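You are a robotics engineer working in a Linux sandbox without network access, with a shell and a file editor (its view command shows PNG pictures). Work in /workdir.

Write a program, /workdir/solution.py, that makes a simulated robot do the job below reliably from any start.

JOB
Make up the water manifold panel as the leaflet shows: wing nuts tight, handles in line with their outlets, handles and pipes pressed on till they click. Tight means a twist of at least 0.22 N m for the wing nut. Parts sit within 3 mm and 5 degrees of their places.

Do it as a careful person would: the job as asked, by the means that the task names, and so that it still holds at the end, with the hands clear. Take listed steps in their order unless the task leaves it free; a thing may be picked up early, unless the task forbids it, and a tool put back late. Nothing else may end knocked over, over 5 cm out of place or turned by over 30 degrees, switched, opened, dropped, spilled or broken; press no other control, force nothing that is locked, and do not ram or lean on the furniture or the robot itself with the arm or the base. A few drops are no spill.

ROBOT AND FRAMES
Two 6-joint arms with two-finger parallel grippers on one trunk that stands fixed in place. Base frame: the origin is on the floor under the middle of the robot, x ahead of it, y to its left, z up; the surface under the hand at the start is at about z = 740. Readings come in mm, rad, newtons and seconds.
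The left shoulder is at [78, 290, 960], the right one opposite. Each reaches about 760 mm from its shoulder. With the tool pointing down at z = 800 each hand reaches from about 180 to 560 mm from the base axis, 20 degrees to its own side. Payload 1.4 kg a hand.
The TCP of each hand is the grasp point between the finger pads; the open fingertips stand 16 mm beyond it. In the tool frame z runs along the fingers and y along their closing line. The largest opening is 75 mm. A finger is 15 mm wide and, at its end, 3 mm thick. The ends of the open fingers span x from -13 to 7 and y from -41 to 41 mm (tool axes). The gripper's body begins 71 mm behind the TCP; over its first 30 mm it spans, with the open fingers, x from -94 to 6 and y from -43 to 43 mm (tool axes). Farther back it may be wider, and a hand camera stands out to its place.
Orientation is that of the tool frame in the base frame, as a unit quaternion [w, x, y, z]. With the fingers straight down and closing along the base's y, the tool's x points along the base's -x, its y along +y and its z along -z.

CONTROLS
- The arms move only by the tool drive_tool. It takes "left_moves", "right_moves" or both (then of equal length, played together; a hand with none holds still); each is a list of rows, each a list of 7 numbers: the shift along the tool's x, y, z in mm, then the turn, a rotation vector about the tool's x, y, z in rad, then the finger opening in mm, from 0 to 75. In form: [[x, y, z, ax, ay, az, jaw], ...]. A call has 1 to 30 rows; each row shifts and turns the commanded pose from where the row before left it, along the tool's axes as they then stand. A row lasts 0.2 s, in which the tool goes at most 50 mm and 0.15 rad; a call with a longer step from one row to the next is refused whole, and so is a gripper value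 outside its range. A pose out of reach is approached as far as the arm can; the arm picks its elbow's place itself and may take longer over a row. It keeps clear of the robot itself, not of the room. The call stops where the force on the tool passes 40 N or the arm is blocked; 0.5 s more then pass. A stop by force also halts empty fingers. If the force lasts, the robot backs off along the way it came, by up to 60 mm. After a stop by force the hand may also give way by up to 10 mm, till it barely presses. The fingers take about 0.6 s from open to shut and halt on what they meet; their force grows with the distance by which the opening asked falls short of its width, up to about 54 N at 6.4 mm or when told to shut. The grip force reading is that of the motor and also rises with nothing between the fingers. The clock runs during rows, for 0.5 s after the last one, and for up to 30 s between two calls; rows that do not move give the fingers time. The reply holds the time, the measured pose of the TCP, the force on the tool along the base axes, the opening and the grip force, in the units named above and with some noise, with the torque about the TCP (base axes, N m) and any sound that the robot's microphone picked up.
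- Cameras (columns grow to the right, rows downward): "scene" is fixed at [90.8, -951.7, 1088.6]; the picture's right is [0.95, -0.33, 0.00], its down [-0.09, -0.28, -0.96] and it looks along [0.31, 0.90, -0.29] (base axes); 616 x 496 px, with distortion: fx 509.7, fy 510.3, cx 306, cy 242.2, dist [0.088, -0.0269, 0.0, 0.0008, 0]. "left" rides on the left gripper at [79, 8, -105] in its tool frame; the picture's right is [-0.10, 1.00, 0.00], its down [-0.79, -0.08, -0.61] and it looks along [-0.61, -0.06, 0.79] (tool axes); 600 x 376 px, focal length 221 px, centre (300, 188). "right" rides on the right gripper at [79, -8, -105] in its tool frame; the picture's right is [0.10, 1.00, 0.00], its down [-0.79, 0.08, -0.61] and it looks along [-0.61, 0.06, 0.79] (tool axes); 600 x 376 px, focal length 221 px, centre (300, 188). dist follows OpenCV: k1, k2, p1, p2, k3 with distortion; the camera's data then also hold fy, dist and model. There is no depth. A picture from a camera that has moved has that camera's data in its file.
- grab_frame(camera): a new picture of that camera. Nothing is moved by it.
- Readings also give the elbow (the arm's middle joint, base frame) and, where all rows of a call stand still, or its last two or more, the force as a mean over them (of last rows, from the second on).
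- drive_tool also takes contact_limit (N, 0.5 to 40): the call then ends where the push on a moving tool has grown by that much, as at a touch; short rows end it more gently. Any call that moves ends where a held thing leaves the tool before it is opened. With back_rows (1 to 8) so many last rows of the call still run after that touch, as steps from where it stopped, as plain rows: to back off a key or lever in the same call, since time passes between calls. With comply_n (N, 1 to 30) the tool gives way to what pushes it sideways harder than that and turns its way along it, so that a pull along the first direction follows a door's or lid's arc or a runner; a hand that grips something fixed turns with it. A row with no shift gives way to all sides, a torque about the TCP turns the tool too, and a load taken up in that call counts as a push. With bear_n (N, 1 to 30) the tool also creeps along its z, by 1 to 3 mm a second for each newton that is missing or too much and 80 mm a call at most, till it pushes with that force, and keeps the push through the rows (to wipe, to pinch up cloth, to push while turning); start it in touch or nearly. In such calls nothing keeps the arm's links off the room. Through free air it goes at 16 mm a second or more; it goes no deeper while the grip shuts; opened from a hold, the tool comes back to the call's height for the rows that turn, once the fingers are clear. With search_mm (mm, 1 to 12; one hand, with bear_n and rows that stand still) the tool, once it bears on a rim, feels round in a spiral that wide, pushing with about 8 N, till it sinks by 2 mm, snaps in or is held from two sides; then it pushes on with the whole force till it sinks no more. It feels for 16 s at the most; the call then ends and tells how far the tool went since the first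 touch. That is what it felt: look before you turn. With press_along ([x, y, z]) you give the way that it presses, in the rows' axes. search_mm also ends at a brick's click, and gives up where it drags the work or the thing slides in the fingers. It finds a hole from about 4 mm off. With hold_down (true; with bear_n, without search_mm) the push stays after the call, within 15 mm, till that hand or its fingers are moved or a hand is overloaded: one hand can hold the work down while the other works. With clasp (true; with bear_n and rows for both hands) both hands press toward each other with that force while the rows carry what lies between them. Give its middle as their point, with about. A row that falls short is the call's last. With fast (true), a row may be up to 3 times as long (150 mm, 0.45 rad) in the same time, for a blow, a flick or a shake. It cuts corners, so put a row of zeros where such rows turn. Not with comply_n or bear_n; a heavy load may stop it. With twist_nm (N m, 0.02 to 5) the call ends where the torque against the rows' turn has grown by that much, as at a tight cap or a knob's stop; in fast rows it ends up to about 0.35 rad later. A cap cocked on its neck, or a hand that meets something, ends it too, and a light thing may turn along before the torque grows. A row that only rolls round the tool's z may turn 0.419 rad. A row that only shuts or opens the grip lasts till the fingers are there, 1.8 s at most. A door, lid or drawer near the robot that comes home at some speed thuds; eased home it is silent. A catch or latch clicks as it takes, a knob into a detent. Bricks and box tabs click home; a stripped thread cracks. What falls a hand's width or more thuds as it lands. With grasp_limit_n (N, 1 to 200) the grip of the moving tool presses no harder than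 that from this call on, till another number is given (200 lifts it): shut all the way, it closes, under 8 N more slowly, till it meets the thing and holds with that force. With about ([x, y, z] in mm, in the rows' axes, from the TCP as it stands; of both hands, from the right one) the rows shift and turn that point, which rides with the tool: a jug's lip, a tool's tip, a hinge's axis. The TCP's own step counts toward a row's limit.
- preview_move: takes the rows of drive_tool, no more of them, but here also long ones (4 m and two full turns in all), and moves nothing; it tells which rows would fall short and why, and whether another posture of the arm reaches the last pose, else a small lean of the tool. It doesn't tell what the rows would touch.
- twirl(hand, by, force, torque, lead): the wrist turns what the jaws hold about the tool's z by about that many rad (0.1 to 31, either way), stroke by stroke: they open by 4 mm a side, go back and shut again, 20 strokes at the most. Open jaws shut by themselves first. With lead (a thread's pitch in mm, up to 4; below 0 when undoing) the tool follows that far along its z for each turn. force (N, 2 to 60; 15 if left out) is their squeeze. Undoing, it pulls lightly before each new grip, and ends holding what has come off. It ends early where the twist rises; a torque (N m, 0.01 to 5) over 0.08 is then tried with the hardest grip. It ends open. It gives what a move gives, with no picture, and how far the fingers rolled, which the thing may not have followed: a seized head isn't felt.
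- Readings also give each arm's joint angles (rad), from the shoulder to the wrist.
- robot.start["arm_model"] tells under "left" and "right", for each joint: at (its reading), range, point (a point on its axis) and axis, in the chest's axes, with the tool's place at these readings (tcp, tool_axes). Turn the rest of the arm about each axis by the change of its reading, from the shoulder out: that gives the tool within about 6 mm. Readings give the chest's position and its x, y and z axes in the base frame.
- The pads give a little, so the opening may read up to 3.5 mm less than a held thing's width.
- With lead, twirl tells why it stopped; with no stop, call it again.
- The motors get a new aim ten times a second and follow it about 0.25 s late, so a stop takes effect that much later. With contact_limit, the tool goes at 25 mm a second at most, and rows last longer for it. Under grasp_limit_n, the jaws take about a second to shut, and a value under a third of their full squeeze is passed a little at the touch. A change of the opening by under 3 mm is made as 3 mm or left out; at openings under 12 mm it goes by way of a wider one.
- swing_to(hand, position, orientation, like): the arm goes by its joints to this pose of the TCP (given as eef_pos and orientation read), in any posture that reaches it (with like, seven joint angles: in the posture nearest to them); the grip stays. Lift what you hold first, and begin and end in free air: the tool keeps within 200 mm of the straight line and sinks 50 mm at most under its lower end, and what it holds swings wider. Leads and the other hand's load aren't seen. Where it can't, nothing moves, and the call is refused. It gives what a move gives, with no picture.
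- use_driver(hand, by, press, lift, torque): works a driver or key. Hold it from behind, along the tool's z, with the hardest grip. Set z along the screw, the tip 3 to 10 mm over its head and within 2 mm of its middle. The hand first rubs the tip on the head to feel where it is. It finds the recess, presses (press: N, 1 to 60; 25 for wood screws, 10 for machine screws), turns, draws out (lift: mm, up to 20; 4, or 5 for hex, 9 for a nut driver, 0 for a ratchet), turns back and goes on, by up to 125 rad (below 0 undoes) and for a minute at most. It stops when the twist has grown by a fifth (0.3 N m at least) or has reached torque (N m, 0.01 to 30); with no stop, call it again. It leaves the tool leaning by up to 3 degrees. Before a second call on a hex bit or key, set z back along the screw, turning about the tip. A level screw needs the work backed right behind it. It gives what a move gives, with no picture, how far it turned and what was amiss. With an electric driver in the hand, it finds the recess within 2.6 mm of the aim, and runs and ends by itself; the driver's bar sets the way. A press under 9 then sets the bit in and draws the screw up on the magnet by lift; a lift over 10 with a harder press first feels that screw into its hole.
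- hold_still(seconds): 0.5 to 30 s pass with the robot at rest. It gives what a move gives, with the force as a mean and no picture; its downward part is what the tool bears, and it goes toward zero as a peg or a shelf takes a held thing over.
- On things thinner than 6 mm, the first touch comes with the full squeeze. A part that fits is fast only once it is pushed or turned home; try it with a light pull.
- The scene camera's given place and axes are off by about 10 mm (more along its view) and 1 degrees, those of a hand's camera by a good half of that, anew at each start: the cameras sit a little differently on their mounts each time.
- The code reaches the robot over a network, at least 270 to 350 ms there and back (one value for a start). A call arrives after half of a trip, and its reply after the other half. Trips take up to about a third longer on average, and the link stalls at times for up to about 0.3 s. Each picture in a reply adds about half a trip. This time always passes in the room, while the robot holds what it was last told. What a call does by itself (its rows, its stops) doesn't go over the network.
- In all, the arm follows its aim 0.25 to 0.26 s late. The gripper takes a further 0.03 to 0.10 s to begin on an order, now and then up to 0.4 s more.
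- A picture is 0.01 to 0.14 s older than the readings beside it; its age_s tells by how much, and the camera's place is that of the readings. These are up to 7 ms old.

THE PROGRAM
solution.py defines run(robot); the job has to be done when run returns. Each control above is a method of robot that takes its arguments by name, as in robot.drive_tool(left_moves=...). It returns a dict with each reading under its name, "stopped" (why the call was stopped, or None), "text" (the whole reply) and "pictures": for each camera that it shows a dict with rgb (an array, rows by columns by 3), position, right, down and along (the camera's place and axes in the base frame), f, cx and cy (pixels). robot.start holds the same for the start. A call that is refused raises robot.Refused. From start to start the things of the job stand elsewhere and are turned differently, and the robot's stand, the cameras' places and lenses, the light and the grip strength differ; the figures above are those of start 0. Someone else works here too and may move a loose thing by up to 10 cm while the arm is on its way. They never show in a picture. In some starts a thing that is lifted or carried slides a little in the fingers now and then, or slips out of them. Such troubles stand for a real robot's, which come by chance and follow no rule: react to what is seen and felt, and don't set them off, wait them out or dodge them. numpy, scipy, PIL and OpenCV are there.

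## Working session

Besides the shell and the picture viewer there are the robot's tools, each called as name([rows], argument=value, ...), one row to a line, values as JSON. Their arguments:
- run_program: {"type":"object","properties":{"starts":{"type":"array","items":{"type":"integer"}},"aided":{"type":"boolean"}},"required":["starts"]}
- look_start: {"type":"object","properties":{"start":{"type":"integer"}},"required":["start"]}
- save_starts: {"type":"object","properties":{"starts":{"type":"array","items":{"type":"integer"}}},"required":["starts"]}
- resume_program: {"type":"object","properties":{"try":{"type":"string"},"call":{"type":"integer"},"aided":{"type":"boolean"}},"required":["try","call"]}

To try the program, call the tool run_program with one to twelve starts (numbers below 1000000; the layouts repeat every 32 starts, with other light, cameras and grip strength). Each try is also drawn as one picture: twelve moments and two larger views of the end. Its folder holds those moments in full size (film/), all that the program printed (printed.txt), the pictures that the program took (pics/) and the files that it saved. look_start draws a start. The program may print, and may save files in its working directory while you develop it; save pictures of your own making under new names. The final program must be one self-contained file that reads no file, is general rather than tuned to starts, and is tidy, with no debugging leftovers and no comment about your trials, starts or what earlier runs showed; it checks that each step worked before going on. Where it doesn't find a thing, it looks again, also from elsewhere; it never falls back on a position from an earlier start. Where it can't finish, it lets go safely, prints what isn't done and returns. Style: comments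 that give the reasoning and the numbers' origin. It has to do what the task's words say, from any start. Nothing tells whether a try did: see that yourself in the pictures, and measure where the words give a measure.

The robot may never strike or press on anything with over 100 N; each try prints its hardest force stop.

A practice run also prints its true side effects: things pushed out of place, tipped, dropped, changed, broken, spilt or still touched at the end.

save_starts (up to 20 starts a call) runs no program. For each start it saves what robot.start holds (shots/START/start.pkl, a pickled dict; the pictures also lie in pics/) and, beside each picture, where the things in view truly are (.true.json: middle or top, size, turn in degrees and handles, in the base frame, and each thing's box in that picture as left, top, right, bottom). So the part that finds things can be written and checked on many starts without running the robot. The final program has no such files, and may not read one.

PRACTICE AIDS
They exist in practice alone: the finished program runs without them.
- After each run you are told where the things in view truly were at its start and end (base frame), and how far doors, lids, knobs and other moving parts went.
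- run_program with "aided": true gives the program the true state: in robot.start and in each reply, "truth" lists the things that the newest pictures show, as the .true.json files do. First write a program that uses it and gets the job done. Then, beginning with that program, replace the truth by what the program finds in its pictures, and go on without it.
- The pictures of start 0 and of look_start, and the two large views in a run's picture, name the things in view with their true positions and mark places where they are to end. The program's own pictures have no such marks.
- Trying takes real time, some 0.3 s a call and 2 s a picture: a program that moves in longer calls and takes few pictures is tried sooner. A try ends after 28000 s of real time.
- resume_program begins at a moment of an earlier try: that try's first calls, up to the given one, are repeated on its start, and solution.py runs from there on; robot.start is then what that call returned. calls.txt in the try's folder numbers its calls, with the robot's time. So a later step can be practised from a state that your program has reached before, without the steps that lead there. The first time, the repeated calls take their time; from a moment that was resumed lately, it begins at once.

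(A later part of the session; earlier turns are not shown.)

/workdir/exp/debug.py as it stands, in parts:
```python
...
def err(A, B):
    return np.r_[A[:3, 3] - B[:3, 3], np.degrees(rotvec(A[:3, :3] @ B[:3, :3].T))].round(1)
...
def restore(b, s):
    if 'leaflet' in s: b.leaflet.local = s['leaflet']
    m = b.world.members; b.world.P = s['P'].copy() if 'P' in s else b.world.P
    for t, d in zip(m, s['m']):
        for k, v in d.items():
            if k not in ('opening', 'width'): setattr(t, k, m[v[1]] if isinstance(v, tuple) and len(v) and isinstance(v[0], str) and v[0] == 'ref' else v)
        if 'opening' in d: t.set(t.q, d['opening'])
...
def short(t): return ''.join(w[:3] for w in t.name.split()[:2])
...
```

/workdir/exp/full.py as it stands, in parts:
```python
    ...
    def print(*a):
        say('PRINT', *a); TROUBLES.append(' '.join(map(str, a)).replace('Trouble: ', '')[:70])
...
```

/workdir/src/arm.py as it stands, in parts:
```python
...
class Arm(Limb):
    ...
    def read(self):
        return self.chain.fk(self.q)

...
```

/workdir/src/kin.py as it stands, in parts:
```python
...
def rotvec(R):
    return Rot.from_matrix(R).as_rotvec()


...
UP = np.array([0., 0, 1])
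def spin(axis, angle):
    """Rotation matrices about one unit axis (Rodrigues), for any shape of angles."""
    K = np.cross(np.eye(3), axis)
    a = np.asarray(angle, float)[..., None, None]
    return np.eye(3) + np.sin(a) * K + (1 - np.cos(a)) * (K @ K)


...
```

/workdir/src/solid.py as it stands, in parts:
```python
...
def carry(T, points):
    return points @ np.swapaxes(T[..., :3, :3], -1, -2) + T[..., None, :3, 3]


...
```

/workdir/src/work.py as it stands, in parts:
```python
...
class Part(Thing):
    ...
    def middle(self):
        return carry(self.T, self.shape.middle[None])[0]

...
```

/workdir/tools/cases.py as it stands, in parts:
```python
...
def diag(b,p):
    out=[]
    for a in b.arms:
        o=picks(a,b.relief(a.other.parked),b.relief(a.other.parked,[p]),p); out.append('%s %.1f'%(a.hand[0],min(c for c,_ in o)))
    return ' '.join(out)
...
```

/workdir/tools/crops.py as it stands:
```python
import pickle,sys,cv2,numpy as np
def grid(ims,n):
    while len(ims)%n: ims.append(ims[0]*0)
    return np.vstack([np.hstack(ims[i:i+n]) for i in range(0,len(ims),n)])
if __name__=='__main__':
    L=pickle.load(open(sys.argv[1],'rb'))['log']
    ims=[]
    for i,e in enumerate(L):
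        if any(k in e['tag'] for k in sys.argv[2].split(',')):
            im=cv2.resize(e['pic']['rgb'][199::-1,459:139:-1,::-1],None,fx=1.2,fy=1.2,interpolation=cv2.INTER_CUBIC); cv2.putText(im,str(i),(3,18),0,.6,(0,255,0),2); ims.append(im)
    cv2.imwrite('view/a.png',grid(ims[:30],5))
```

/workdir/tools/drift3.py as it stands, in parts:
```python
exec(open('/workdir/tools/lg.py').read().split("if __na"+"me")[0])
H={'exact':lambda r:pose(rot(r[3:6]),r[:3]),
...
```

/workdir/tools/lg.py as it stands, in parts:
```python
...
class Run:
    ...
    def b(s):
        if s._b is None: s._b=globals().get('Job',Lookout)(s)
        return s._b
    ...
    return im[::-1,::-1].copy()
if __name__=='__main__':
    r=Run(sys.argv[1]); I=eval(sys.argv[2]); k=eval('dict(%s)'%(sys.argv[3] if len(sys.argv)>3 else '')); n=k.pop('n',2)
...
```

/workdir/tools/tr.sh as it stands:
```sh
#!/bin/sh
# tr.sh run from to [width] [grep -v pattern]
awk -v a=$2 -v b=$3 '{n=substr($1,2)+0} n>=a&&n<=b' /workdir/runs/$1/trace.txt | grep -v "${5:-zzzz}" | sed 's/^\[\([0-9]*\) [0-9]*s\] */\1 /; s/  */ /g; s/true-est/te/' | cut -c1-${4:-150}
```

View /workdir/view/a.png

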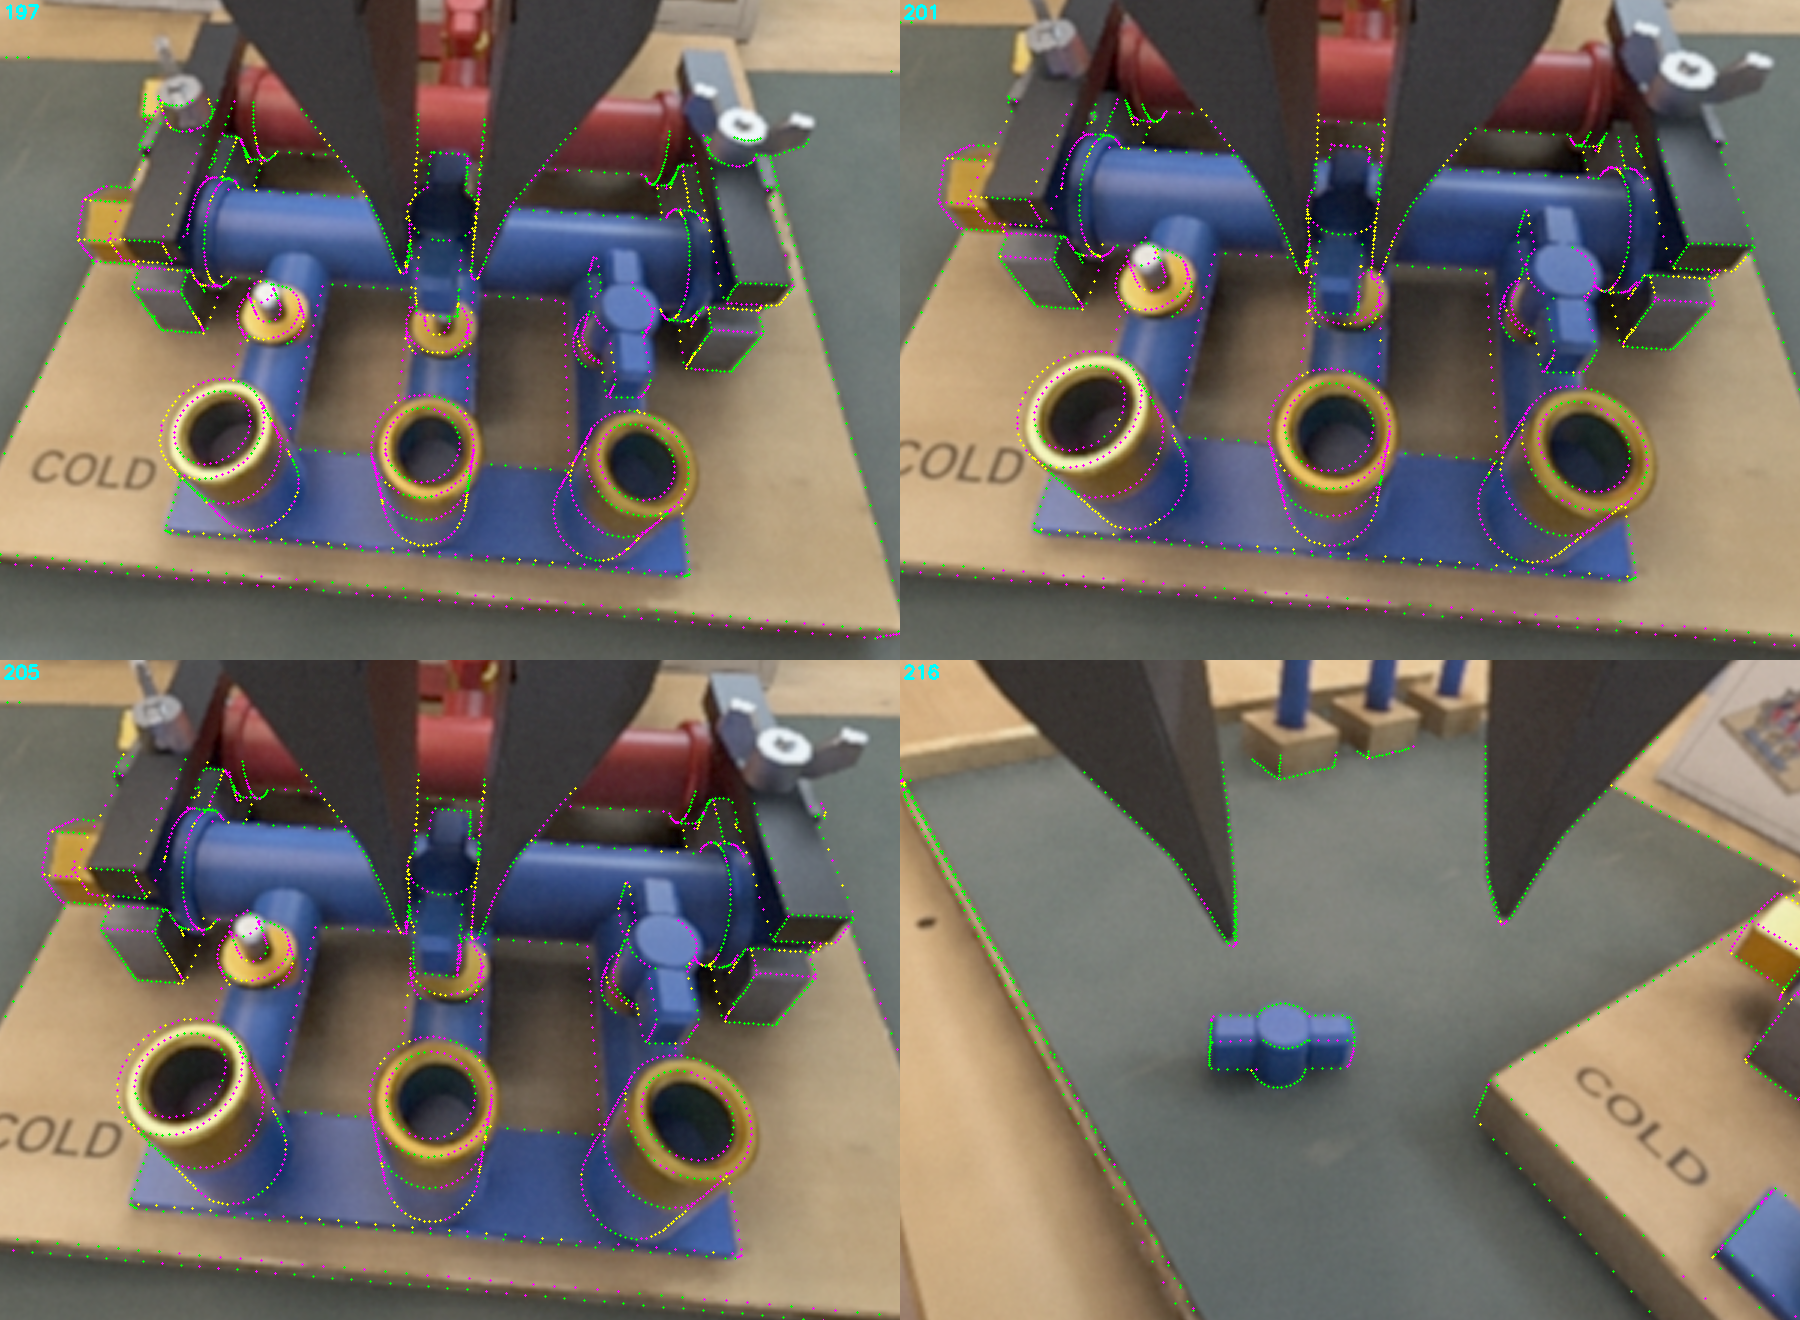

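```bash
cd /workdir; cat > tools/drift.py <<'E'
exec(open('/workdir/tools/lg.py').read().split("if __name__")[0])
r=Run(sys.argv[1]); names=sys.argv[2].split(','); a,z,st=map(int,sys.argv[3:6])
calls={c[0]:c[3] for c in r.L['calls']}
P=None
for i in range(a,min(z,len(r.L['views'])),st):
    e=r.L['views'][i]; import copy; restore(r.b,copy.deepcopy(e)); b=r.b; T=calls[e['call']].get('truth') or []
    p=[t for t in T if 'panel' in t['name']]
    if not p: continue
    P=p[0]; R=spin(UP,np.radians(P['yaw']+90)); out=[]
    for part in b.parts:
        if part.local is None or not any(n in part.name for n in names) or part.seat is None: continue
        mine=carry(inv(b.panel.T),part.middle[None])[0]; c=[(np.array(t['centre'])-[*P['centre'][:2],772])@R for t in T if all(w in t['name'] for w in part.name.split())]
        if c:
            t=min(c,key=lambda t:np.linalg.norm(t-mine)); q=e['report'].get(b.world.members.index(part),(0,0))
            if np.linalg.norm(t-mine)<15: out.append('%s est %s true %s %.2f'%(short(part),mine.round(1),t.round(1),q[0]))
    print(i,e['call'],e['hand'][0],P['centre'][:2],P['yaw'],'|',' | '.join(out))
E
OMP_NUM_THREADS=1 python3 tools/drift.py 027_start15 "manifold" 30 260 7 | cut -c1-200; grep -n "STEM_\|SEAT_\|SOCKET_" src/shapes.py | head
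```

```text
30 110 r [543.0, -153.0] -92.0 | 
37 131 r [543.0, -153.0] -92.0 | colman est [-65.1   7.2  31.9] true [-65.3   6.7  31. ] 0.59
44 162 l [543.0, -153.0] -92.0 | hotman est [65.1  5.7 32.5] true [64.8  6.3 31. ] 0.61 | colman est [-65.1   7.2  31.9] true [-65.3   6.7  31. ] 0.42
51 196 l [543.0, -153.0] -92.0 | hotman est [65.2  5.8 32.3] true [65.8  6.3 31. ] 0.65 | colman est [-65.1   7.2  31.8] true [-65.3   6.7  31. ] 0.67
58 218 r [543.0, -153.0] -92.0 | hotman est [65.2  5.8 32.2] true [65.8  6.3 31. ] 0.71 | colman est [-65.1   7.3  31.8] true [-65.3   6.7  31. ] 0.71
65 242 l [543.0, -153.0] -92.0 | hotman est [65.2  5.8 32.2] true [65.8  6.3 31. ] 0.56 | colman est [-65.2   7.2  31.8] true [-65.3   6.7  31. ] 0.43
72 289 l [543.0, -153.0] -92.0 | hotman est [65.2  5.8 32.2] true [65.8  6.3 31. ] 0.62 | colman est [-65.1   7.3  31.8] true [-65.3   6.7  31. ] 0.65
79 308 l [543.0, -153.0] -92.0 | hotman est [65.2  5.8 32.2] true [65.8  6.3 31. ] 0.61 | colman est [-65.1   7.3  31.7] true [-65.3   6.7  31. ] 0.39
86 336 r [543.0, -153.0] -92.0 | hotman est [65.2  5.9 32.2] true [65.8  6.3 31. ] 0.65 | colman est [-65.1   7.3  31.7] true [-65.3   6.7  31. ] 0.45
93 369 r [543.0, -153.0] -92.0 | hotman est [65.2  5.9 32.1] true [65.8  6.3 31. ] 0.63 | colman est [-65.1   7.3  31.7] true [-65.3   7.7  31. ] 0.56
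100 432 r [543.0, -153.0] -92.0 | hotman est [65.2  5.9 32.1] true [65.8  6.3 31. ] 0.65 | colman est [-65.1   7.3  31.7] true [-65.2   4.7  31. ] 0.36
107 498 r [544.0, -152.0] -92.0 | hotman est [65.3  5.9 32.1] true [64.8  6.3 31. ] 0.62 | colman est [-65.1   7.2  31.7] true [-65.2   3.7  31. ] 0.32
114 583 r [544.0, -152.0] -92.0 | hotman est [65.2  5.9 32.1] true [65.8  6.3 31. ] 0.46 | colman est [-65.1   7.2  31.6] true [-65.2   4.7  31. ] 0.37
121 621 l [544.0, -152.0] -92.0 | hotman est [65.3  5.9 32.1] true [65.8  6.3 31. ] 0.65 | colman est [-65.1   7.2  31.6] true [-65.2   4.7  31. ] 0.50
128 642 r [544.0, -152.0] -92.0 | hotman est [65.2  6.  32.1] true [65.8  6.3 31. ] 0.44 | colman est [-65.1   7.2  31.6] true [-65.2   4.7  31. ] 0.21
135 700 r [544.0, -152.0] -92.0 | hotman est [65.2  6.  32.1] true [65.8  6.3 31. ] 0.66 | colman est [-65.1   7.1  31.6] true [-65.2   4.7  31. ] 0.49
142 798 r [544.0, -152.0] -92.0 | hotman est [65.2  6.  32.1] true [65.8  7.3 31. ] 0.70 | colman est [-65.1   7.1  31.6] true [-65.2   4.7  31. ] 0.54
149 825 r [544.0, -152.0] -92.0 | hotman est [65.2  6.  32.1] true [65.8  7.3 31. ] 0.62 | colman est [-65.1   7.1  31.6] true [-65.2   4.7  31. ] 0.58
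156 854 r [544.0, -152.0] -92.0 | hotman est [65.2  6.  32.1] true [65.8  7.3 31. ] 0.00 | colman est [-65.1   7.1  31.6] true [-65.2   4.7  31. ] 0.80
163 874 r [544.0, -152.0] -92.0 | hotman est [65.2  6.  32.1] true [65.8  7.3 31. ] 0.68 | colman est [-65.1   7.1  31.6] true [-65.2   4.7  31. ] 0.53
170 902 r [544.0, -152.0] -92.0 | hotman est [65.2  6.  32.1] true [65.8  7.3 31. ] 0.00 | colman est [-65.1   7.1  31.6] true [-65.2   4.7  31. ] 0.00
177 923 r [544.0, -152.0] -92.0 | hotman est [65.2  6.  32.1] true [65.8  7.3 31. ] 0.57 | colman est [-65.1   7.1  31.6] true [-65.2   4.7  31. ] 0.41
184 953 r [545.0, -152.0] -92.0 | hotman est [65.2  6.1 32.1] true [64.8  7.3 31. ] 0.67 | colman est [-65.1   7.1  31.6] true [-65.2   4.7  31. ] 0.28
191 981 l [545.0, -151.0] -92.0 | hotman est [65.2  6.1 32.1] true [64.8  6.3 31. ] 0.77 | colman est [-65.1   7.1  31.6] true [-65.2   4.7  31. ] 0.00
198 1005 r [545.0, -151.0] -92.0 | hotman est [65.2  6.  32.1] true [64.8  6.3 31. ] 0.72 | colman est [-65.1   7.   31.6] true [-65.2   4.7  31. ] 0.30
205 1055 r [544.0, -151.0] -92.0 | hotman est [65.2  6.  32.1] true [65.8  6.3 31. ] 0.65 | colman est [-65.1   7.   31.7] true [-65.2   3.7  31. ] 0.31
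212 1125 r [544.0, -151.0] -92.0 | hotman est [65.2  6.  32.1] true [64.8  6.3 31. ] 0.79 | colman est [-65.1   7.   31.7] true [-65.2   4.7  31. ] 0.29
219 1165 r [544.0, -151.0] -92.0 | hotman est [65.2  6.  32.1] true [64.8  6.3 31. ] 0.61 | colman est [-65.1   6.9  31.7] true [-65.2   4.7  31. ] 0.35
226 1189 r [544.0, -151.0] -92.0 | hotman est [65.2  6.  32.1] true [64.8  6.3 31. ] 0.00 | colman est [-65.1   6.9  31.7] true [-65.2   4.7  31. ] 0.48
233 1215 r [544.0, -151.0] -92.0 | hotman est [65.2  6.  32.1] true [64.8  6.3 31. ] 0.68 | colman est [-65.1   6.9  31.7] true [-65.2   4.7  31. ] 0.41
240 1237 r [544.0, -151.0] -92.0 | hotman est [65.2  6.  32.1] true [64.8  6.3 31. ] 0.57 | colman est [-65.1   6.9  31.7] true [-65.2   4.7  31. ] 0.00
247 1265 r [544.0, -151.0] -92.0 | hotman est [65.2  6.  32.1] true [64.8  6.3 31. ] 0.63 | colman est [-65.1   6.9  31.7] true [-65.2   4.7  31. ] 0.00
254 1296 r [544.0, -151.0] -92.0 | hotman est [65.2  6.1 32.1] true [64.8  6.3 31. ] 0.74 | colman est [-65.1   6.9  31.7] true [-65.2   4.7  31. ] 0.00
9:SEAT_X, SEAT_Z = 30, 25  # a seated manifold's axis, from the middle of the board's top
12:STEM_X, STEM_FOOT, STEM_TOP = 37, 14.4, 25.7   # from the manifold's axis
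13:SOCKET_X, SOCKET_TOP, SOCKET_DEPTH = 78, 32, 20
40:        stem, socket = (side * STEM_X, y), (side * SOCKET_X, y)
42:                  rod(colour, 2, socket, 12.1, -18.6, 11), rod(BRASS, 2, socket, 12.1, 11, SOCKET_TOP),
43:                  rod(HOLE, 2, socket, 8.8, SOCKET_TOP - 1, SOCKET_TOP + 0.05),
44:                  rod(BRASS, 2, stem, 9.2, 8, STEM_FOOT), rod(STEEL, 2, stem, 3.6, STEM_FOOT, STEM_TOP, sides=12)]
```

```bash
cd /workdir; cat src/world.py
```

```text
# ---------------------------------------------------------------- where things are

def adjoint(T):
    """Turns a small motion (turn, shift) in T's own axes into one about the base's origin."""
    A = np.zeros((6, 6))
    A[:3, :3] = A[3:, 3:] = T[:3, :3]
    A[3:, :3] = np.cross(np.eye(3), T[:3, 3]) @ T[:3, :3]
    return A


def nudge(step):
    return pose(rot(step[:3]), step[3:])


def spread(up, yaw, tilt, level, height):
    """The covariance of a pose, from its deviations about and along an axis and across it."""
    along = np.outer(up, up)
    across = np.eye(3) - along
    return block_diag(yaw ** 2 * along + tilt ** 2 * across, height ** 2 * along + level ** 2 * across)


def scatter(cov, count):
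    scale = np.sqrt(np.diag(cov).clip(1e-18))
    size, axes = np.linalg.eigh(cov / np.outer(scale, scale))
    return DICE.normal(size=(count, len(cov))) * np.sqrt(size.clip(0)) @ axes.T * scale


class Thing:
    """A rigid body whose pose is kept relative to its carrier: the room, another thing or a hand."""

    def __init__(self, world, name, shape, size=6, rough=False):
        self.world, self.name, self.shape, self.rough = world, name, shape, rough
        self.local, self.carrier = None, None
        self.misses = 0   # in how many pictures in a row it was not where I thought
        self.slot = world.allot(self, size)

    @property
    def T(self):
        return self.local if self.carrier is None else self.carrier.T @ self.local

    def shift(self, step):
        if len(step) and self.local is not None:
            self.local = self.local @ nudge(step)

    def jacobian(self):
        J = np.zeros((6, len(self.world.P))) if self.carrier is None else self.carrier.jacobian()
        if self.slot.stop > self.slot.start:
            J[:, self.slot] = adjoint(self.T)
        return J

    def put(self, T, cov, carrier=None):
        """Starts the estimate afresh at this pose in the base frame."""
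        self.carrier, self.local = carrier, T if carrier is None else inv(carrier.T) @ T
        P = self.world.P
        P[self.slot] = P[:, self.slot] = 0
        P[self.slot, self.slot] = cov

    def loosen(self, cov):
        self.world.P[self.slot, self.slot] += cov


class Ghost:
    """A shape at a pose relative to a thing, outside the filter."""
    rough = False

    def __init__(self, shape, local, carrier):
        self.shape, self.local, self.carrier = shape, local, carrier

    @property
    def T(self):
        return self.carrier.T @ self.local


class Limb:
    """An arm as it truly stands: the readings, corrected by what its pictures have shown.

    The errors are the base's pose, each joint's zero and give under weight, a passing
    error in each joint that fades as the arm moves on, and the camera's seat."""
    BASE, ZERO, GIVE, PLAY, MOUNT = (slice(i, i + 6) for i in range(0, 30, 6))
    USUAL = np.r_[0, -0.015, 0, 0, 0, 0, np.zeros(6), 0, 0.001, 0.001, 0.008, 0.015, 0.005, np.zeros(12)]
    SIGMA = np.r_[[0.015] * 3, [6] * 3, [0.03] * 6, 0, 0.001, 0.002, 0.008, 0.01, 0.01,
                  0.0015, 0.0015, 0.0015, 0.003, 0.003, 0.003, [0.008] * 3, [5.5] * 3]
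    MASSES = 1.5, 1.0, 0.5, 0.4, 0.7   # kg, upper arm to gripper, as is usual for such an arm

    def __init__(self, world, start, hand):
        self.world, self.hand = world, hand
        self.chain = Chain(start, hand)
        self.mount = inv(self.chain.home) @ camera_pose(start['pictures'][hand])
        self.slot = world.allot(self, 30)
        self.play = slice(self.slot.start + self.PLAY.start, self.slot.start + self.PLAY.stop)
        self.error = self.USUAL.copy()
        world.P[self.slot, self.slot] = np.diag(self.SIGMA ** 2)
        self.q = self.q_seen = self.chain.at.copy()
        self.load, self._T, self.balance = 0.0, None, np.ones(3, "f4")
        self.opening = np.inf
        self.fingers, self.palm = Thing(world, 'fingers', None, 0), Thing(world, 'palm', palm_shape(), 0, rough=True)
        for part in self.fingers, self.palm:
            part.carrier, part.local = self, np.eye(4)
        self.set(self.q, start[hand + '_opening'])

    def set(self, q, opening=None):
        self.q, self._T = np.array(q), None
        if opening is not None and abs(opening - self.opening) > 0.05:
            self.opening, self.fingers.shape = opening, fingers_shape(max(opening, 0))

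    def shift(self, step):
        self.error, self._T = self.error + step, None

    def _joints(self, q):
        F = np.array(self.chain.frames(q))
        points = np.einsum('jab,jb->ja', F[:, :3, :3], self.chain.point) + F[:, :3, 3]
        return points, np.einsum('jab,jb->ja', F[:, :3, :3], self.chain.axis), F[-1] @ self.chain.home

    def _torques(self, q):
        """What gravity puts on each joint, in N m."""
        p, axes, T = self._joints(q)
        centres = np.array([(p[1] + p[2]) / 2, (p[2] + p[3]) / 2, p[4], p[5], carry(T, np.array([[-40, 0, -95]]))[0], T[:3, 3]])
        weight = np.array([*self.MASSES, self.load])[:, None] * -9.81e-3 * UP
        return np.array([np.cross(centres[max(j - 1, 0):] - p[j], weight[max(j - 1, 0):]).sum(0) @ axes[j] for j in range(6)])

    def _bend(self, q):
        return self.error[self.ZERO] + self.error[self.PLAY] + self.error[self.GIVE] * self._torques(q)

    def _base(self):
        foot = pose(None, self.chain.point[0])
        return foot @ nudge(self.error[self.BASE]) @ inv(foot)

    def true(self, q):
        return self._base() @ self.chain.fk(q + self._bend(q))

    def reading(self, T):
        """The joint readings at which the tool truly has this pose."""
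        true = self.chain.ik(inv(self._base()) @ T)[0]
        return true - self._bend(true - self._bend(true))

    def room(self, T):
        """How far from the joints' limits these true poses are, in rad."""
        true, _ = self.chain.ik(inv(self._base()) @ T)
        q = true - self._bend(self.q)
        limits = np.minimum(q - self.chain.lo, self.chain.hi - q).min(-1)
        # A nearly straight elbow cannot be placed finely, and what reach is left goes with the square of its bend.
        return np.minimum(limits, ((q[..., 2] - self.chain.zero[2]) ** 2 - 0.38 ** 2) / 2)

    @property
    def T(self):
        if self._T is None:
            self._T = self.true(self.q)
        return self._T

    @property
    def lens(self):
        return self.mount @ nudge(self.error[self.MOUNT])

    @property
    def camera(self):
        return self.T @ self.lens

    def jacobian(self, camera=False):
        p, axes, _ = self._joints(self.q + self._bend(self.q))
        joints = adjoint(self._base()) @ np.hstack([axes, np.cross(p, axes)]).T
        J = np.zeros((6, len(self.world.P)))
        J[:, self.slot] = np.hstack([adjoint(self._base() @ pose(None, self.chain.point[0])), joints,
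                                     joints * self._torques(self.q), joints, adjoint(self.camera) * camera])
        return J

    def loosen(self, times):
        self.world.P[self.play, self.play] += np.diag((times * self.SIGMA[self.PLAY]) ** 2)

    def age(self):
        """Lets the passing error fade by the way that the arm has gone since the last picture."""
        keep = 0.95 * np.exp(-np.linalg.norm(self.q - self.q_seen) / 0.5)
        self.q_seen = self.q.copy()
        self.world.P[self.play] *= keep
        self.world.P[:, self.play] *= keep
        self.loosen(np.sqrt(1 - keep ** 2))
        self.error[self.PLAY] *= keep
        self._T = None


def camera_pose(picture):
    axes = np.array([picture['right'], picture['down'], picture['along']]).T
    return pose(Rot.from_matrix(axes).as_matrix(), picture['position'])


# The tint of each stuff (red against green, yellow against blue) and how far it strays.
TINTS = {RED: (0.35, 0.23, 0.13, 0.13), BLUE: (-0.09, -0.28, 0.06, 0.11), WOOD: (0.08, 0.17, 0.04, 0.055),
         MAT: (-0.01, 0.035, 0.03, 0.05), GREY: (0.02, 0.045, 0.035, 0.05), STEEL: (0.03, 0.05, 0.06, 0.09),
         BRASS: (0.12, 0.32, 0.09, 0.12), BLACK: (0.015, 0.04, 0.04, 0.055), HAND: (0.01, 0.01, 0.09, 0.12)}


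def tint(rgb):
    r, g, b = np.moveaxis(np.asarray(rgb, 'f4'), -1, 0)
    total = r + g + b + 12   # the 12 calms the grain in the darkest pixels
    return np.stack([(r - g) / total, (r + g - 2 * b) / total / 3 ** 0.5], -1)


def gloom(rgb):
    """From 0 to 1: how far a pixel may be black stuff whatever its tint, as that mirrors what is near."""
    return 1 / (1 + (rgb.sum(-1, keepdims=True) / 150) ** 2)


class View:
    """One picture of a hand's camera."""

    def __init__(self, limb, picture):
        self.limb, self.rgb = limb, np.ascontiguousarray(picture['rgb'][..., :3])
        self.f = picture['f']
        self.centre = np.array([picture['cx'], picture['cy']]) - 0.5   # pixel centres lie on whole numbers
        self.size = np.array(self.rgb.shape[1::-1])
        self.q = limb.chain.ik(camera_pose(picture) @ inv(limb.mount))[0]
        self.report = {}   # for each thing the share of its edges that were matched, and their length

    @property
    def floats(self):
        return self.rgb.astype('f4')

    def anchor(self, thing):
        """Keeps the camera's pose relative to a thing, so that it follows later corrections."""
        self.ground, self.local = thing, inv(thing.T) @ self.limb.camera
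        self.fingers = [Ghost(part.shape, inv(thing.T) @ part.T, thing) for part in (self.limb.fingers, self.limb.palm)]

    @property
    def camera(self):
        return self.ground.T @ self.local

    def share(self, *things):
        """The matched share of these things' edges, or None where too little of them is in sight."""
        seen = np.array([self.report[t] for t in things if t in self.report]).reshape(-1, 2)
        return np.average(seen[:, 0], weights=seen[:, 1]) if seen[:, 1].sum() > 25 else None

    def project(self, p):
        return p[..., :2] / np.maximum(p[..., 2:], 1) * self.f + self.centre

    def rays(self, uv):
        return unit(np.concatenate([(uv - self.centre) / self.f, np.ones(uv.shape[:-1] + (1,))], -1))

    def inside(self, uv, margin=2):
        return ((uv >= margin) & (uv <= self.size - 1 - margin)).all(-1)


def cast(things, eye, rays):
    """Distance, stuff, normal and index of the thing that each ray meets first."""
    depth, stuff = np.full(len(rays), np.inf), np.zeros(len(rays), int)
    normal, which = np.zeros_like(rays), np.full(len(rays), -1)
    for k, thing in enumerate(things):
        T = thing.T
        d, s, n = thing.shape.cast((eye - T[:3, 3]) @ T[:3, :3], rays @ T[:3, :3])
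        first = d < depth
        depth[first], stuff[first], normal[first], which[first] = d[first], s[first], n[first] @ T[:3, :3].T, k
    return depth, stuff, normal, which


class Edges:
    """The things' edges as a camera should see them, and the edges near them in its picture."""

    def __init__(self, view, things, reach):
        C, scenery = view.limb.camera, things + [t for t in view.limb.world.things() if t not in things]
        found = []
        for k, thing in enumerate(things):
            M = inv(C) @ thing.T
            e = thing.shape.edges[thing.shape.outline(inv(M)[:3, 3])]
            p = carry(M, e[:, 0])
            uv = view.project(p)
            run = view.project(p + e[:, 1] @ M[:3, :3].T) - uv
            found.append(np.c_[np.full(len(p), k), p, uv, run][(p[:, 2] > 25) & view.inside(uv, 3)])
        a = np.vstack(found)
        length = np.linalg.norm(a[:, 6:], axis=1) + 1e-9
        n = a[:, [7, 6]] * [1, -1] / length[:, None]
        uv = a[:, 4:6]
        rays = view.rays(np.vstack([uv, uv - 0.9 * n, uv + 0.9 * n])) @ C[:3, :3].T
        depth, stuff, normal, which = cast(scenery, C[:3, 3], rays)
        stuff, normal, which = stuff.reshape(3, -1), normal.reshape(3, -1, 3), which.reshape(3, -1)
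        border = stuff[1] != stuff[2]
        crease = ~border & ((normal[1] * normal[2]).sum(1) < 0.5) & (stuff[1] != HAND)
        keep = (depth[:len(a)] > np.linalg.norm(a[:, 1:4], axis=1) - 0.5) & (border | crease)
        keep &= (which[1:] == a[:, 0]).any(0) & ~np.array([t.rough for t in scenery] + [False])[which[1:]].any(0)
        self.which, self.uv, self.n = a[keep, 0].astype(int), uv[keep], n[keep]
        # Neighbours closer than 2.5 pixels tell the same. Creases are rounded and count less, but for
        # the black bars': those are their clearest edges, and easily taken for their outline.
        self.stuff, self.sharp = stuff[1:, keep], (border | (stuff[1] == BLACK))[keep]
        self.weight = np.minimum(length[keep] / 2.5, 1) * np.where(self.sharp, 1, 0.2)
        p = a[keep, 1:4]
        pull = np.c_[self.n, -(self.n * p[:, :2]).sum(1) / p[:, 2]] * view.f / p[:, 2:] @ C[:3, :3].T
        self.points = carry(C, p)
        self.J = np.c_[np.cross(self.points, pull), pull]   # pixels across the edge for a motion about the origin
        if len(p):
            self._search(view, reach)

    def _search(self, view, reach):
        t = np.arange(-np.ceil(reach) - 3, np.ceil(reach) + 3.1, 0.5)
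        at = (self.uv[:, None] + self.n[:, None] * t[:, None]).astype('f4')
        line = cv2.remap(view.floats, at, None, cv2.INTER_CUBIC, borderMode=cv2.BORDER_REPLICATE).clip(0)
        slope = np.linalg.norm(gaussian_filter1d(line, 1.3, 1, order=1), axis=2) * 2
        smooth = gaussian_filter1d(line, 1.3, 1)
        tints = tint(smooth * view.limb.balance)
        left, mid, right = slope[:, 4:-6], slope[:, 5:-5], slope[:, 6:-4]
        self.offset = t[5:-5] + (0.25 * (left - right) / np.minimum(left + right - 2 * mid, -1e-3)).clip(-0.3, 0.3)
        # An edge counts by its contrast, and by how well the colours 2 pixels to either side suit the model.
        faint = 2.5 + 0.025 * smooth[:, 5:-5].sum(2)
        self.score = ((mid >= left) & (mid > right)) * mid ** 2 / (mid ** 2 + faint ** 2)
        table = np.array([TINTS.get(s, (0, 0, 9, 9)) for s in range(HAND + 1)], 'f4')
        sides, usual = (tints[:, 1:-9], tints[:, 9:-1]), table[self.stuff][:, :, None]
        wanted = (usual[1] - usual[0])[..., :2] * (usual[..., 2:] < 1).all(0)
        size = (wanted ** 2).sum(2) + 1e-9
        dark = gloom(smooth)
        for seen, own, toward, stuff, dim in zip(sides, usual, (wanted, -wanted), self.stuff, (dark[:, 1:-9], dark[:, 9:-1])):
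            off = (seen - own[..., :2]) * (1 - dim * (stuff == BLACK)[:, None, None])
            off -= toward * ((off * toward).sum(2) / size).clip(0, 0.35)[..., None]   # colour bleeds over an edge
            self.score *= (0.08 + np.exp(-0.5 * ((off / own[..., 2:]) ** 2).sum(2))).clip(0, 0.5) / 0.5
        darker = (self.stuff[0] == HAND) * 1. - (self.stuff[1] == HAND)   # the fingers are darker than most things
        self.score *= np.where(darker[:, None] * (smooth[:, 9:-1] - smooth[:, 1:-9]).sum(2) < 0, 0.3, 1)
        share = ((sides[1] - sides[0]) * wanted).sum(2) / size
        self.score *= np.where(size > 0.01, (share * 3.5).clip(0.03, 1), 1)

    def pick(self, expected, width):
        """Each sample's best edge within about this width of where it is expected, and its score."""
        vote = self.score * np.exp(-0.5 * ((self.offset - expected[:, None]) / width[:, None]) ** 2)
        best = np.arange(len(vote)), vote.argmax(1)
        return self.offset[best], self.score[best]

    def trial(self, rows, mean, cov, doubt):
        """The motion that puts most samples on edges, by ever narrower random trials, and that share."""
        J, middle = self.J[rows], self.score.shape[1] // 2
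        x, width = mean + scatter(cov, int(min(500 * doubt, 5000))), min(0.6 * doubt, 3.5)
        while True:
            table = gaussian_filter1d(maximum_filter1d(self.score[rows], 2 * int(width * 1.3) + 1, 1), width, 1)
            table[:, [0, -1]] = 0
            at = np.rint(2 * x @ J.T + middle).astype(int).clip(0, 2 * middle)
            share = table[np.arange(len(J)), at] @ self.weight[rows] / self.weight[rows].sum()
            x = x[np.argsort(-share)[:50]]
            if width < 0.9:
                return x[0], share.max()
            near = np.linalg.solve(np.eye(6) + cov @ J.T @ J * 6 / len(J) / width ** 2, cov)
            x, width = np.vstack([x, np.repeat(x, 30, 0) + scatter(near, 1500)]), width * 0.75


class World:
    """One Kalman filter over the errors of both arms and the poses of all things."""

    def __init__(self):
        self.P, self.members = np.zeros((0, 0)), []

    def allot(self, member, size):
        self.members.append(member)
        self.P = np.pad(self.P, (0, size))
        return slice(len(self.P) - size, len(self.P))

    def things(self):
        return [m for m in self.members if isinstance(m, Thing) and m.local is not None]

    def shift(self, step):
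        for member in self.members:
            member.shift(step[member.slot])

    def save(self):
        return self.P.copy(), [m.error.copy() if isinstance(m, Limb) else m.local for m in self.members]

    def restore(self, saved):
        self.P = saved[0].copy()
        for member, state in zip(self.members, saved[1]):
            if isinstance(member, Limb):
                member.shift(state - member.error)
            else:
                member.local = state

    def _solve(self, H, b):
        used = np.nonzero(H.any(0))[0]
        gain = self.P[:, used] @ np.linalg.inv(np.eye(len(used)) + H[np.ix_(used, used)] @ self.P[np.ix_(used, used)])
        return gain @ b[used], gain @ H[np.ix_(used, used)] @ self.P[used]

    def measure(self, J, miss, sigma):
        """A plain update: rows J of the state miss what was measured by so much."""
        step, gained = self._solve(J.T @ J / sigma ** 2, J.T @ miss / sigma ** 2)
        self.shift(step)
        self.P -= (gained + gained.T) / 2

    def _guess(self, edges, groups):
        """A first estimate for the fit: the things are tried in turn, the largest first."""
        P, estimate = self.P.copy(), np.zeros(len(self.P))
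        for thing, rows, A in sorted(groups, key=lambda group: -edges.weight[group[1]].sum()):
            rows = np.nonzero(rows & edges.sharp)[0]
            rows = rows[::len(rows) // 150 + 1]
            mean, cov, J = A @ estimate, A @ P @ A.T, edges.J[rows]
            doubt = np.sqrt(((J @ cov) * J).sum() / max(len(rows), 1))
            if doubt > 0.8 and len(rows) > 12:
                motion, share = edges.trial(rows, mean, cov, doubt)
                if share > 0.3:
                    H = 12 * J.T @ J / len(rows)
                    gain = P @ A.T @ np.linalg.solve(H @ cov + np.eye(6), H)
                    estimate, P = estimate + gain @ (motion - mean), P - gain @ A @ P
        return estimate

    def fit(self, view, things, rounds=2, reach=18):
        """Fits the things' edges to a picture; returns each one's matched share and edge length."""
        limb = view.limb
        total, gained, width, report = np.zeros(len(self.P)), 0 * self.P, 3.5, {}
        for turn in range(rounds):
            edges = Edges(view, things, 3 if turn else reach)
            if not len(edges.uv):
                break
            lens = limb.jacobian(camera=True)
            groups = [(things[k], edges.which == k, things[k].jacobian() - lens) for k in np.unique(edges.which)]
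            estimate = total if turn else self._guess(edges, groups)
            doubt, expected = np.zeros((2, len(edges.uv)))
            for thing, rows, A in groups:
                doubt[rows] = ((edges.J[rows] @ (A @ self.P @ A.T)) * edges.J[rows]).sum(1)
                expected[rows] = edges.J[rows] @ (A @ (estimate - total))
            doubt = 1 + 2 * np.sqrt(doubt.clip(0))
            for _ in range(4):
                near = np.minimum(doubt, width)
                offset, score = edges.pick(expected, near)
                weight = edges.weight * score / (1 + (2 * (offset - expected) / near) ** 2) ** 2 / 0.5 ** 2
                weight *= edges.sharp | (near < 2)
                H, b = np.zeros_like(self.P), np.zeros(len(self.P))
                for thing, rows, A in groups:
                    JW = edges.J[rows].T * weight[rows]
                    info = JW @ edges.J[rows]
                    soft = np.linalg.inv(np.eye(6) + info @ self._shared(edges.points[rows], view))
                    H += A.T @ soft @ info @ A
                    b += A.T @ soft @ JW @ offset[rows]
                estimate, gained = self._solve(H, b + H @ total)
                for thing, rows, A in groups:
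                    expected[rows] = edges.J[rows] @ (A @ (estimate - total))
                width = max(width * 0.85, 1.2)
            self.shift(estimate - total)
            total = estimate
            offset, score = edges.pick(expected, np.ones(len(expected)))
            good = np.minimum(score * 2, 1) * (abs(offset - expected) < 1)
            report = {thing: (np.average(good[rows], weights=edges.weight[rows]), edges.weight[rows].sum() * 2.5)
                      for thing, rows, A in groups}
        self.P -= (gained + gained.T) / 2
        return report

    def even_out(self, view):
        """Sets the camera's white balance so that the mat has its usual tint."""
        uv = np.mgrid[10:view.size[0]:12, 5:view.size[1]:12].reshape(2, -1).T
        C = view.limb.camera
        mat = uv[cast(self.things(), C[:3, 3], view.rays(uv) @ C[:3, :3].T)[1] == MAT]
        if len(mat) > 40:
            rgb = view.floats[mat[:, 1], mat[:, 0]] + 4
            gains = np.array([0.34, 0.35, 0.31]) / np.median(rgb / rgb.sum(1, keepdims=True), 0)
            view.limb.balance += 0.4 * (gains.clip(0.85, 1.15) - view.limb.balance).astype('f4')

    @staticmethod
    def _shared(points, view):
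        """The error that all edges of a thing share in one picture (blur, light, my models): 0.25 pixel."""
        middle = points.mean(0)
        sight = middle - view.limb.camera[:3, 3]
        mm = 0.25 * np.linalg.norm(sight) / view.f
        size = points.std(0).sum() * 1.5 + 3
        A = adjoint(pose(None, middle))
        deep = max(mm * np.linalg.norm(sight) / size, mm)
        return A @ spread(unit(sight), 0.5 * mm / size, mm / size, mm, deep) @ A.T
```

```bash
cd /workdir; cat > /tmp/h.py <<'E'
exec(open('/workdir/tools/lg.py').read().split("if __name__")[0])
r=Run(sys.argv[1]); calls={c[0]:c[3] for c in r.L['calls']}
for i in range(int(sys.argv[2]),int(sys.argv[3])):
    e=r.L['views'][i]; restore(r.b,copy.deepcopy(e)); b=r.b; a=b.arms[e['hand']=='right']
    if a.held is None: continue
    H=a.held; L=H.local; m=carry(L,H.shape.middle[None])[0]
    print(i,e['call'],'mid in tool',m.round(1),'rot',np.degrees(rotvec(L[:3,:3]@np.diag([-1,1,-1]))).round(1),'tool-read',err(a.T,a.read),'in panel',carry(inv(b.panel.T),H.middle[None])[0].round(1),'%.2f'%e['report'].get(b.world.members.index(H),(0,0))[0])
E
OMP_NUM_THREADS=1 python3 /tmp/h.py 027_start15 194 215
```

```text
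196 1000 mid in tool [-3.3 -0.3 10.7] rot [-0.1 -0.5 -1.6] tool-read [-6.1 -1.3 -5.1 -0.8 -0.7 -0.6] in panel [-167.7  175.5   20.3] 0.81
197 1003 mid in tool [-3.4 -0.2 10.7] rot [-0.3 -0.7 -1.4] tool-read [-5.3  3.6 -0.9 -0.4  0.1 -0.5] in panel [-67.8  -1.   87. ] 0.64
198 1005 mid in tool [-3.5 -0.2 10.7] rot [-0.4 -0.7 -1.4] tool-read [-5.7  3.4 -1.6 -0.4  0.2 -0.6] in panel [-69.1  -0.6  66.7] 0.53
199 1010 mid in tool [-3.  -0.3  9.2] rot [-0.5 -1.8 -1.5] tool-read [-5.2  3.3 -1.  -0.4  0.1 -0.6] in panel [-63.7   0.9  67.6] 0.59
200 1015 mid in tool [-0.9 -0.5  5.3] rot [-0.5 -0.9 -1.2] tool-read [-5.1  2.8 -1.4 -0.5  0.1 -0.7] in panel [-70.6   0.1  66.4] 0.74
201 1019 mid in tool [-0.7 -0.5  5. ] rot [-0.5  0.2 -1.1] tool-read [-4.6  2.5 -1.3 -0.4  0.  -0.7] in panel [-65.4   1.   65.6] 0.49
202 1025 mid in tool [-0.7 -0.5  5. ] rot [-0.4  1.  -1.1] tool-read [-5.1  2.6 -1.4 -0.4  0.1 -0.7] in panel [-66.7   1.2  65.5] 0.51
203 1035 mid in tool [-0.6 -0.6  4.9] rot [-0.3  1.3 -1. ] tool-read [-5.2  3.7 -1.1 -0.3  0.  -0.5] in panel [-64.9   2.   66.6] 0.53
204 1045 mid in tool [-0.5 -0.6  4.9] rot [-0.2  1.4 -1. ] tool-read [-4.8  3.6 -1.3 -0.3 -0.  -0.6] in panel [-65.    1.3  66.8] 0.53
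205 1055 mid in tool [ 0.1 -0.7  4.8] rot [-0.3  3.3 -0.4] tool-read [-5.1  3.7 -1.  -0.3  0.  -0.6] in panel [-65.1   1.3  67.8] 0.64
206 1065 mid in tool [ 0.4 -0.8  4.4] rot [-0.4  4.3 -0.4] tool-read [-5.   3.  -1.1 -0.3  0.  -0.7] in panel [-65.9   1.   66.2] 0.66
207 1075 mid in tool [ 0.6 -0.8  4.1] rot [-0.3  4.5 -0.3] tool-read [-5.3  3.5 -1.1 -0.3  0.  -0.6] in panel [-65.7   0.7  66.2] 0.62
208 1085 mid in tool [ 0.7 -0.8  3.9] rot [-0.2  4.7 -0.2] tool-read [-5.4  3.7 -1.  -0.3  0.  -0.5] in panel [-65.6   0.8  67.2] 0.60
209 1095 mid in tool [ 0.9 -0.9  3.7] rot [-0.1  5.  -0.2] tool-read [-5.1  2.6 -1.1 -0.2  0.1 -0.7] in panel [-63.8   1.2  66.8] 0.61
210 1105 mid in tool [ 1.  -0.9  3.6] rot [-0.1  5.2 -0.2] tool-read [-5.2  2.6 -1.1 -0.3  0.1 -0.7] in panel [-65.    1.1  66.6] 0.53
211 1115 mid in tool [ 1.1 -0.9  3.5] rot [-0.1  5.4 -0.2] tool-read [-5.1  2.4 -1.3 -0.2  0.1 -0.7] in panel [-65.2   1.2  66.6] 0.55
212 1125 mid in tool [ 1.1 -0.9  3.4] rot [-0.   5.6 -0.2] tool-read [-5.2  2.7 -1.2 -0.2  0.1 -0.6] in panel [-65.2   0.9  66.7] 0.58
213 1135 mid in tool [ 1.2 -0.9  3.3] rot [ 0.   5.8 -0.2] tool-read [-5.2  3.  -1.  -0.2  0.1 -0.6] in panel [-65.4   1.1  66.8] 0.55
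```

```bash
cd /workdir; cat tools/grips.py | head -40; python3 tools/grips.py "handle" | awk '{print}' | grep "39.6" | cut -c1-170 | tail -70
```

```text
import glob,re,sys,collections
rows=[]
for f in sorted(glob.glob('runs/0[2-9]*/trace.txt')):
    r=None
    for l in open(f):
        m=re.search(r'ROUTE (\w+ \w+) \[.*?\] tilt (\d+) cost (\S+) (\w+) w (\S+) d (\S+) lean \[ *(\S+)\. +(\S+)\.\]',l)
        if m: r=m.groups()
        m=re.search(r' grip \[(.*)\] (\S+)',l)
        if m and r: rows.append((r[0].split()[1],round(int(r[1])/90)*90,float(r[4]),float(r[5]),round(int(r[6])/10)*10,-4<float(m[2])-float(r[4])<2,f.split('/')[1])); r=None
c=collections.defaultdict(list)
for r in rows: c[r[:4]].append(r[4:])
for k in sorted(c):
    if k[0] in sys.argv[1]: print(k,'ok',sorted(l for l,o,_ in c[k] if o),'BAD',sorted(l for l,o,_ in c[k] if not o))
('handle', 0, 39.6, 7.0) ok [0, 10, 10, 20] BAD []
('handle', 0, 39.6, 10.0) ok [10] BAD []
('handle', 0, 39.6, 12.0) ok [20, 20, 40] BAD []
('handle', 90, 39.6, 7.0) ok [40, 40] BAD []
('handle', 90, 39.6, 10.0) ok [0, 0, 0, 10, 30, 30, 30] BAD [10]
('handle', 90, 39.6, 12.0) ok [0, 0, 20, 20, 40, 40] BAD [30]
('handle', 180, 39.6, 10.0) ok [30, 40] BAD []
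```

```bash
cd /workdir; sh tools/tr.sh 027_start24 835 852 200; sh tools/tr.sh 027_start5 205 262 170; sh tools/tr.sh 027_start16 625 645 170
```

```text
835 press [-1.2 -1.6 -3.2] t0.6 y-0.2 push 21 F [-4.19, -0.2, 23.12] 
836 9 {} [597.5, -243.7, 826.9] F [-1.44, 0.18, 26.88] M [-0.09, -0.07, -0.02] o 14.9 ['heard: snap']
836 press [-3.1 -2.2 -7.4] t1.2 y-0.2 push 28 F [-1.44, 0.18, 26.88] snap
840 look 159 r pan 0.67 redhan 0.61 te [-0.7 -0.5 -0.5] yaw 0 tilt 0
840 MARK 08
840 STEP fit_handle red handle
840 ROUTE red handle [ 345. -301. 748.] tilt 87 cost 13.7 right w 39.6 d 12 lean [27. 42.] goal None [ 423. -406. 758.] 3s
843 look 160 r pan 0.85 redhan 0.94 te [-0.2 1.5 -0. ] yaw 42 tilt 87
844 settle r [-0.7 -1.2 0.4 -0.1 -0. -0.1] lead [ 2. 3. -3. -0. -2. 1.]
845 look 161 r pan 0.85 redhan 0.91 te [-0.3 1.5 -0. ] yaw 42 tilt 87
846 settle r [ 0.5 0.1 1.8 -0.3 -0.4 -0. ] lead [-4. 4. -1. -0. -8. -4.]
847 grip [ 0.5 0.1 1.8 -0.3 -0.4 -0. ] 14.8
847 PRINT Trouble: the grip on the red handle reads 14.8 mm
847 STEP fit_handle red handle
850 10 {} [332.4, -265.0, 786.0] F [0.55, -0.81, -3.97] M [0.07, -0.02, 0.07] o 26.6 ['heard: thud, thud']
205 settle r [-3.5 -1. -1.8 -0. 0.8 -0. ] lead [ 2. -0. -5. -8. 1. 2.]
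206 settle r [-1.1 -1.2 -1. -0.1 0.4 -0.1] lead [ 2. -3. 1. -6. -2. 0.]
207 look 61 r pan 0.79 clabar 0.83 [ 0.7 0.7 29.9] t0.5 y-0.0 te [ 3. -0.6 1.2] yaw 0 tilt 2
208 down [ 0.4 0.1 24. ] t0.3 y-0.0 push 0 F [-5.8, -0.2, -1.0] 
209 down [-0.8 0.6 19.3] t0.4 y-0.0 push 0 F [-1.1, -0.3, -4.5] 
210 down [-0.8 -0. 16.8] t0.3 y-0.0 push 0 F [4.5, 0.3, 0.6] 
211 look 62 r pan 0.83 clabar 0.85 [-1.3 0.3 16.8] t0.5 y-0.1 te [2.9 0. 1.3] yaw 0 tilt 1
212 down [-1.3 0. 4.2] t0.5 y-0.1 push 0 F [-4.5, -0.8, -2.3] 
213 down [-0.8 2. -1.3] t0.4 y-0.0 push 0 F [6.2, 1.3, 1.0] 
216 look 63 r pan 0.82 clabar 0.85 te [ 1.6 -0.1 0.3] yaw 0 tilt 0
216 CHECK clamp bar [ 0. 0.4 -0.2] t1.1 y0.0 te [ 1.6 -0.1 0.3] yaw 0 tilt 0
216 MARK 04
216 STEP fit_bar clamp bar
216 SHOVE clamp bar [ 485. -563. 760.]
219 look 64 r 
220 settle r [ 0.6 -1.9 1.9 -0.4 -0.4 -0. ] lead [ 2. 7. -6. 9. -1. 2.]
221 look 65 r 
222 settle r [-0.6 0.6 0.9 0.2 0.1 0. ] lead [ 0. 1. 2. -7. 3. 0.]
224 SHOVED [ 423. -555. 760.]
224 PRINT Trouble: I find no way to grip the clamp bar and put it in place
224 STEP fit_bar clamp bar
227 look 66 r pan 0.86 
230 look 67 r pan 0.85 clabar 0.40 
230 search clamp bar [ 423. -555. 760.] -> [ 454. -562. 766.] tilt 161 0.56
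230 ROUTE clamp bar [ 454. -562. 766.] tilt 161 cost 6.6 right w 16 d 11.0 lean [ 6. 10.] goal 0 [502. -96. 812.] 2s
233 look 68 r pan 0.81 clabar 0.96 te [-2. -0.1 -3.9] yaw -4 tilt 0
233 PRINT Trouble: the clamp bar lies otherwise than I planned for
233 STEP fit_bar clamp bar
233 ROUTE clamp bar [ 454. -564. 764.] tilt 178 cost 8.6 right w 16 d 11.0 lean [26. 20.] goal 0 [502. -96. 812.] 7s
236 look 69 r pan 0.88 clabar 0.89 te [-2.2 0.5 -3.8] yaw -4 tilt 0
237 settle r [-1.4 0.5 -0. 0. 0.2 0.1] lead [ 0. 3. -4. -1. 0. 2.]
238 look 70 r pan 0.69 clabar 0.97 te [ 0.1 -0.5 -0.8] yaw -4 tilt 0
239 settle r [-1.6 1.2 0.4 0.2 0.4 -0.1] lead [ -1. 3. 0. -12. -1. -2.]
240 grip [-1.6 1.2 0.4 0.2 0.4 -0.1] 0.0
240 PRINT Trouble: the grip on the clamp bar reads 0.0 mm
240 STEP fit_bar clamp bar
246 look 71 r pan 0.84 
249 look 72 r 
249 search clamp bar [ 456. -564. 761.] -> [ 457. -564. 760.] tilt 180 0.81
249 SHOVE clamp bar [ 457. -564. 760.]
252 look 73 r pan 0.74 
253 settle r [ 0.1 -0.8 0.2 -0.3 0. -0.1] lead [-0. 1. -1. 2. -4. -0.]
254 look 74 r pan 0.84 redhan 0.45 
255 settle r [ 0. -0.7 -0.9 0. 0.1 0.1] lead [ 1. -7. 11. -7. 0. 3.]
258 SHOVED [ 419. -554. 760.]
258 PRINT Trouble: I find no way to grip the clamp bar and put it in place
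258 STEP fit_bar clamp bar
262 look 75 r pan 0.86 
625 press [-2.3 0.2 3.2] t0.7 y0.0 push 0 F [7.96, 2.14, 6.3] 
626 press [-2.9 0.3 3.4] t0.7 y-0.0 push 7 F [2.32, 0.5, 9.84] 
627 press [-3.8 0.8 3.4] t0.9 y0.1 push 14 F [-4.24, -2.04, 13.67] 
628 press [-4. -1.4 3.3] t1.1 y-0.1 push 21 F [2.63, 0.87, 23.35] 
629 9 {} [458.3, -152.0, 827.6] F [-2.24, -0.75, 27.71] M [0.1, -0.4, -0.05] o 14.8 ['heard: snap']
629 press [-4.8 -1.5 2.5] t1.3 y-0.1 push 28 F [-2.24, -0.75, 27.71] snap
633 look 117 r pan 0.63 colman 0.45 redhan 0.52 te [-0.8 -1.6 -0.4] yaw -1 tilt 0
633 MARK 08
633 STEP fit_handle red handle
633 ROUTE red handle [ 274. -394. 763.] tilt 1 cost 2.4 right w 16.0 d 7 lean [1. 0.] goal 0 [ 465. -101. 812.] 1s
636 look 118 r pan 0.73 redhan 0.00 true?
636 PRINT Trouble: the red handle is not where I thought
636 STEP fit_handle red handle
639 look 119 r pan 0.69 redhan 0.00 
642 look 120 r pan 0.93 redhan 0.00 
642 search red handle [ 274. -394. 763.] -> [ 240. -404. 763.] tilt 0 0.05
642 search red handle [ 338. -470. 761.] -> [ 339. -467. 763.] tilt 0 0.48
645 look 121 r 
```

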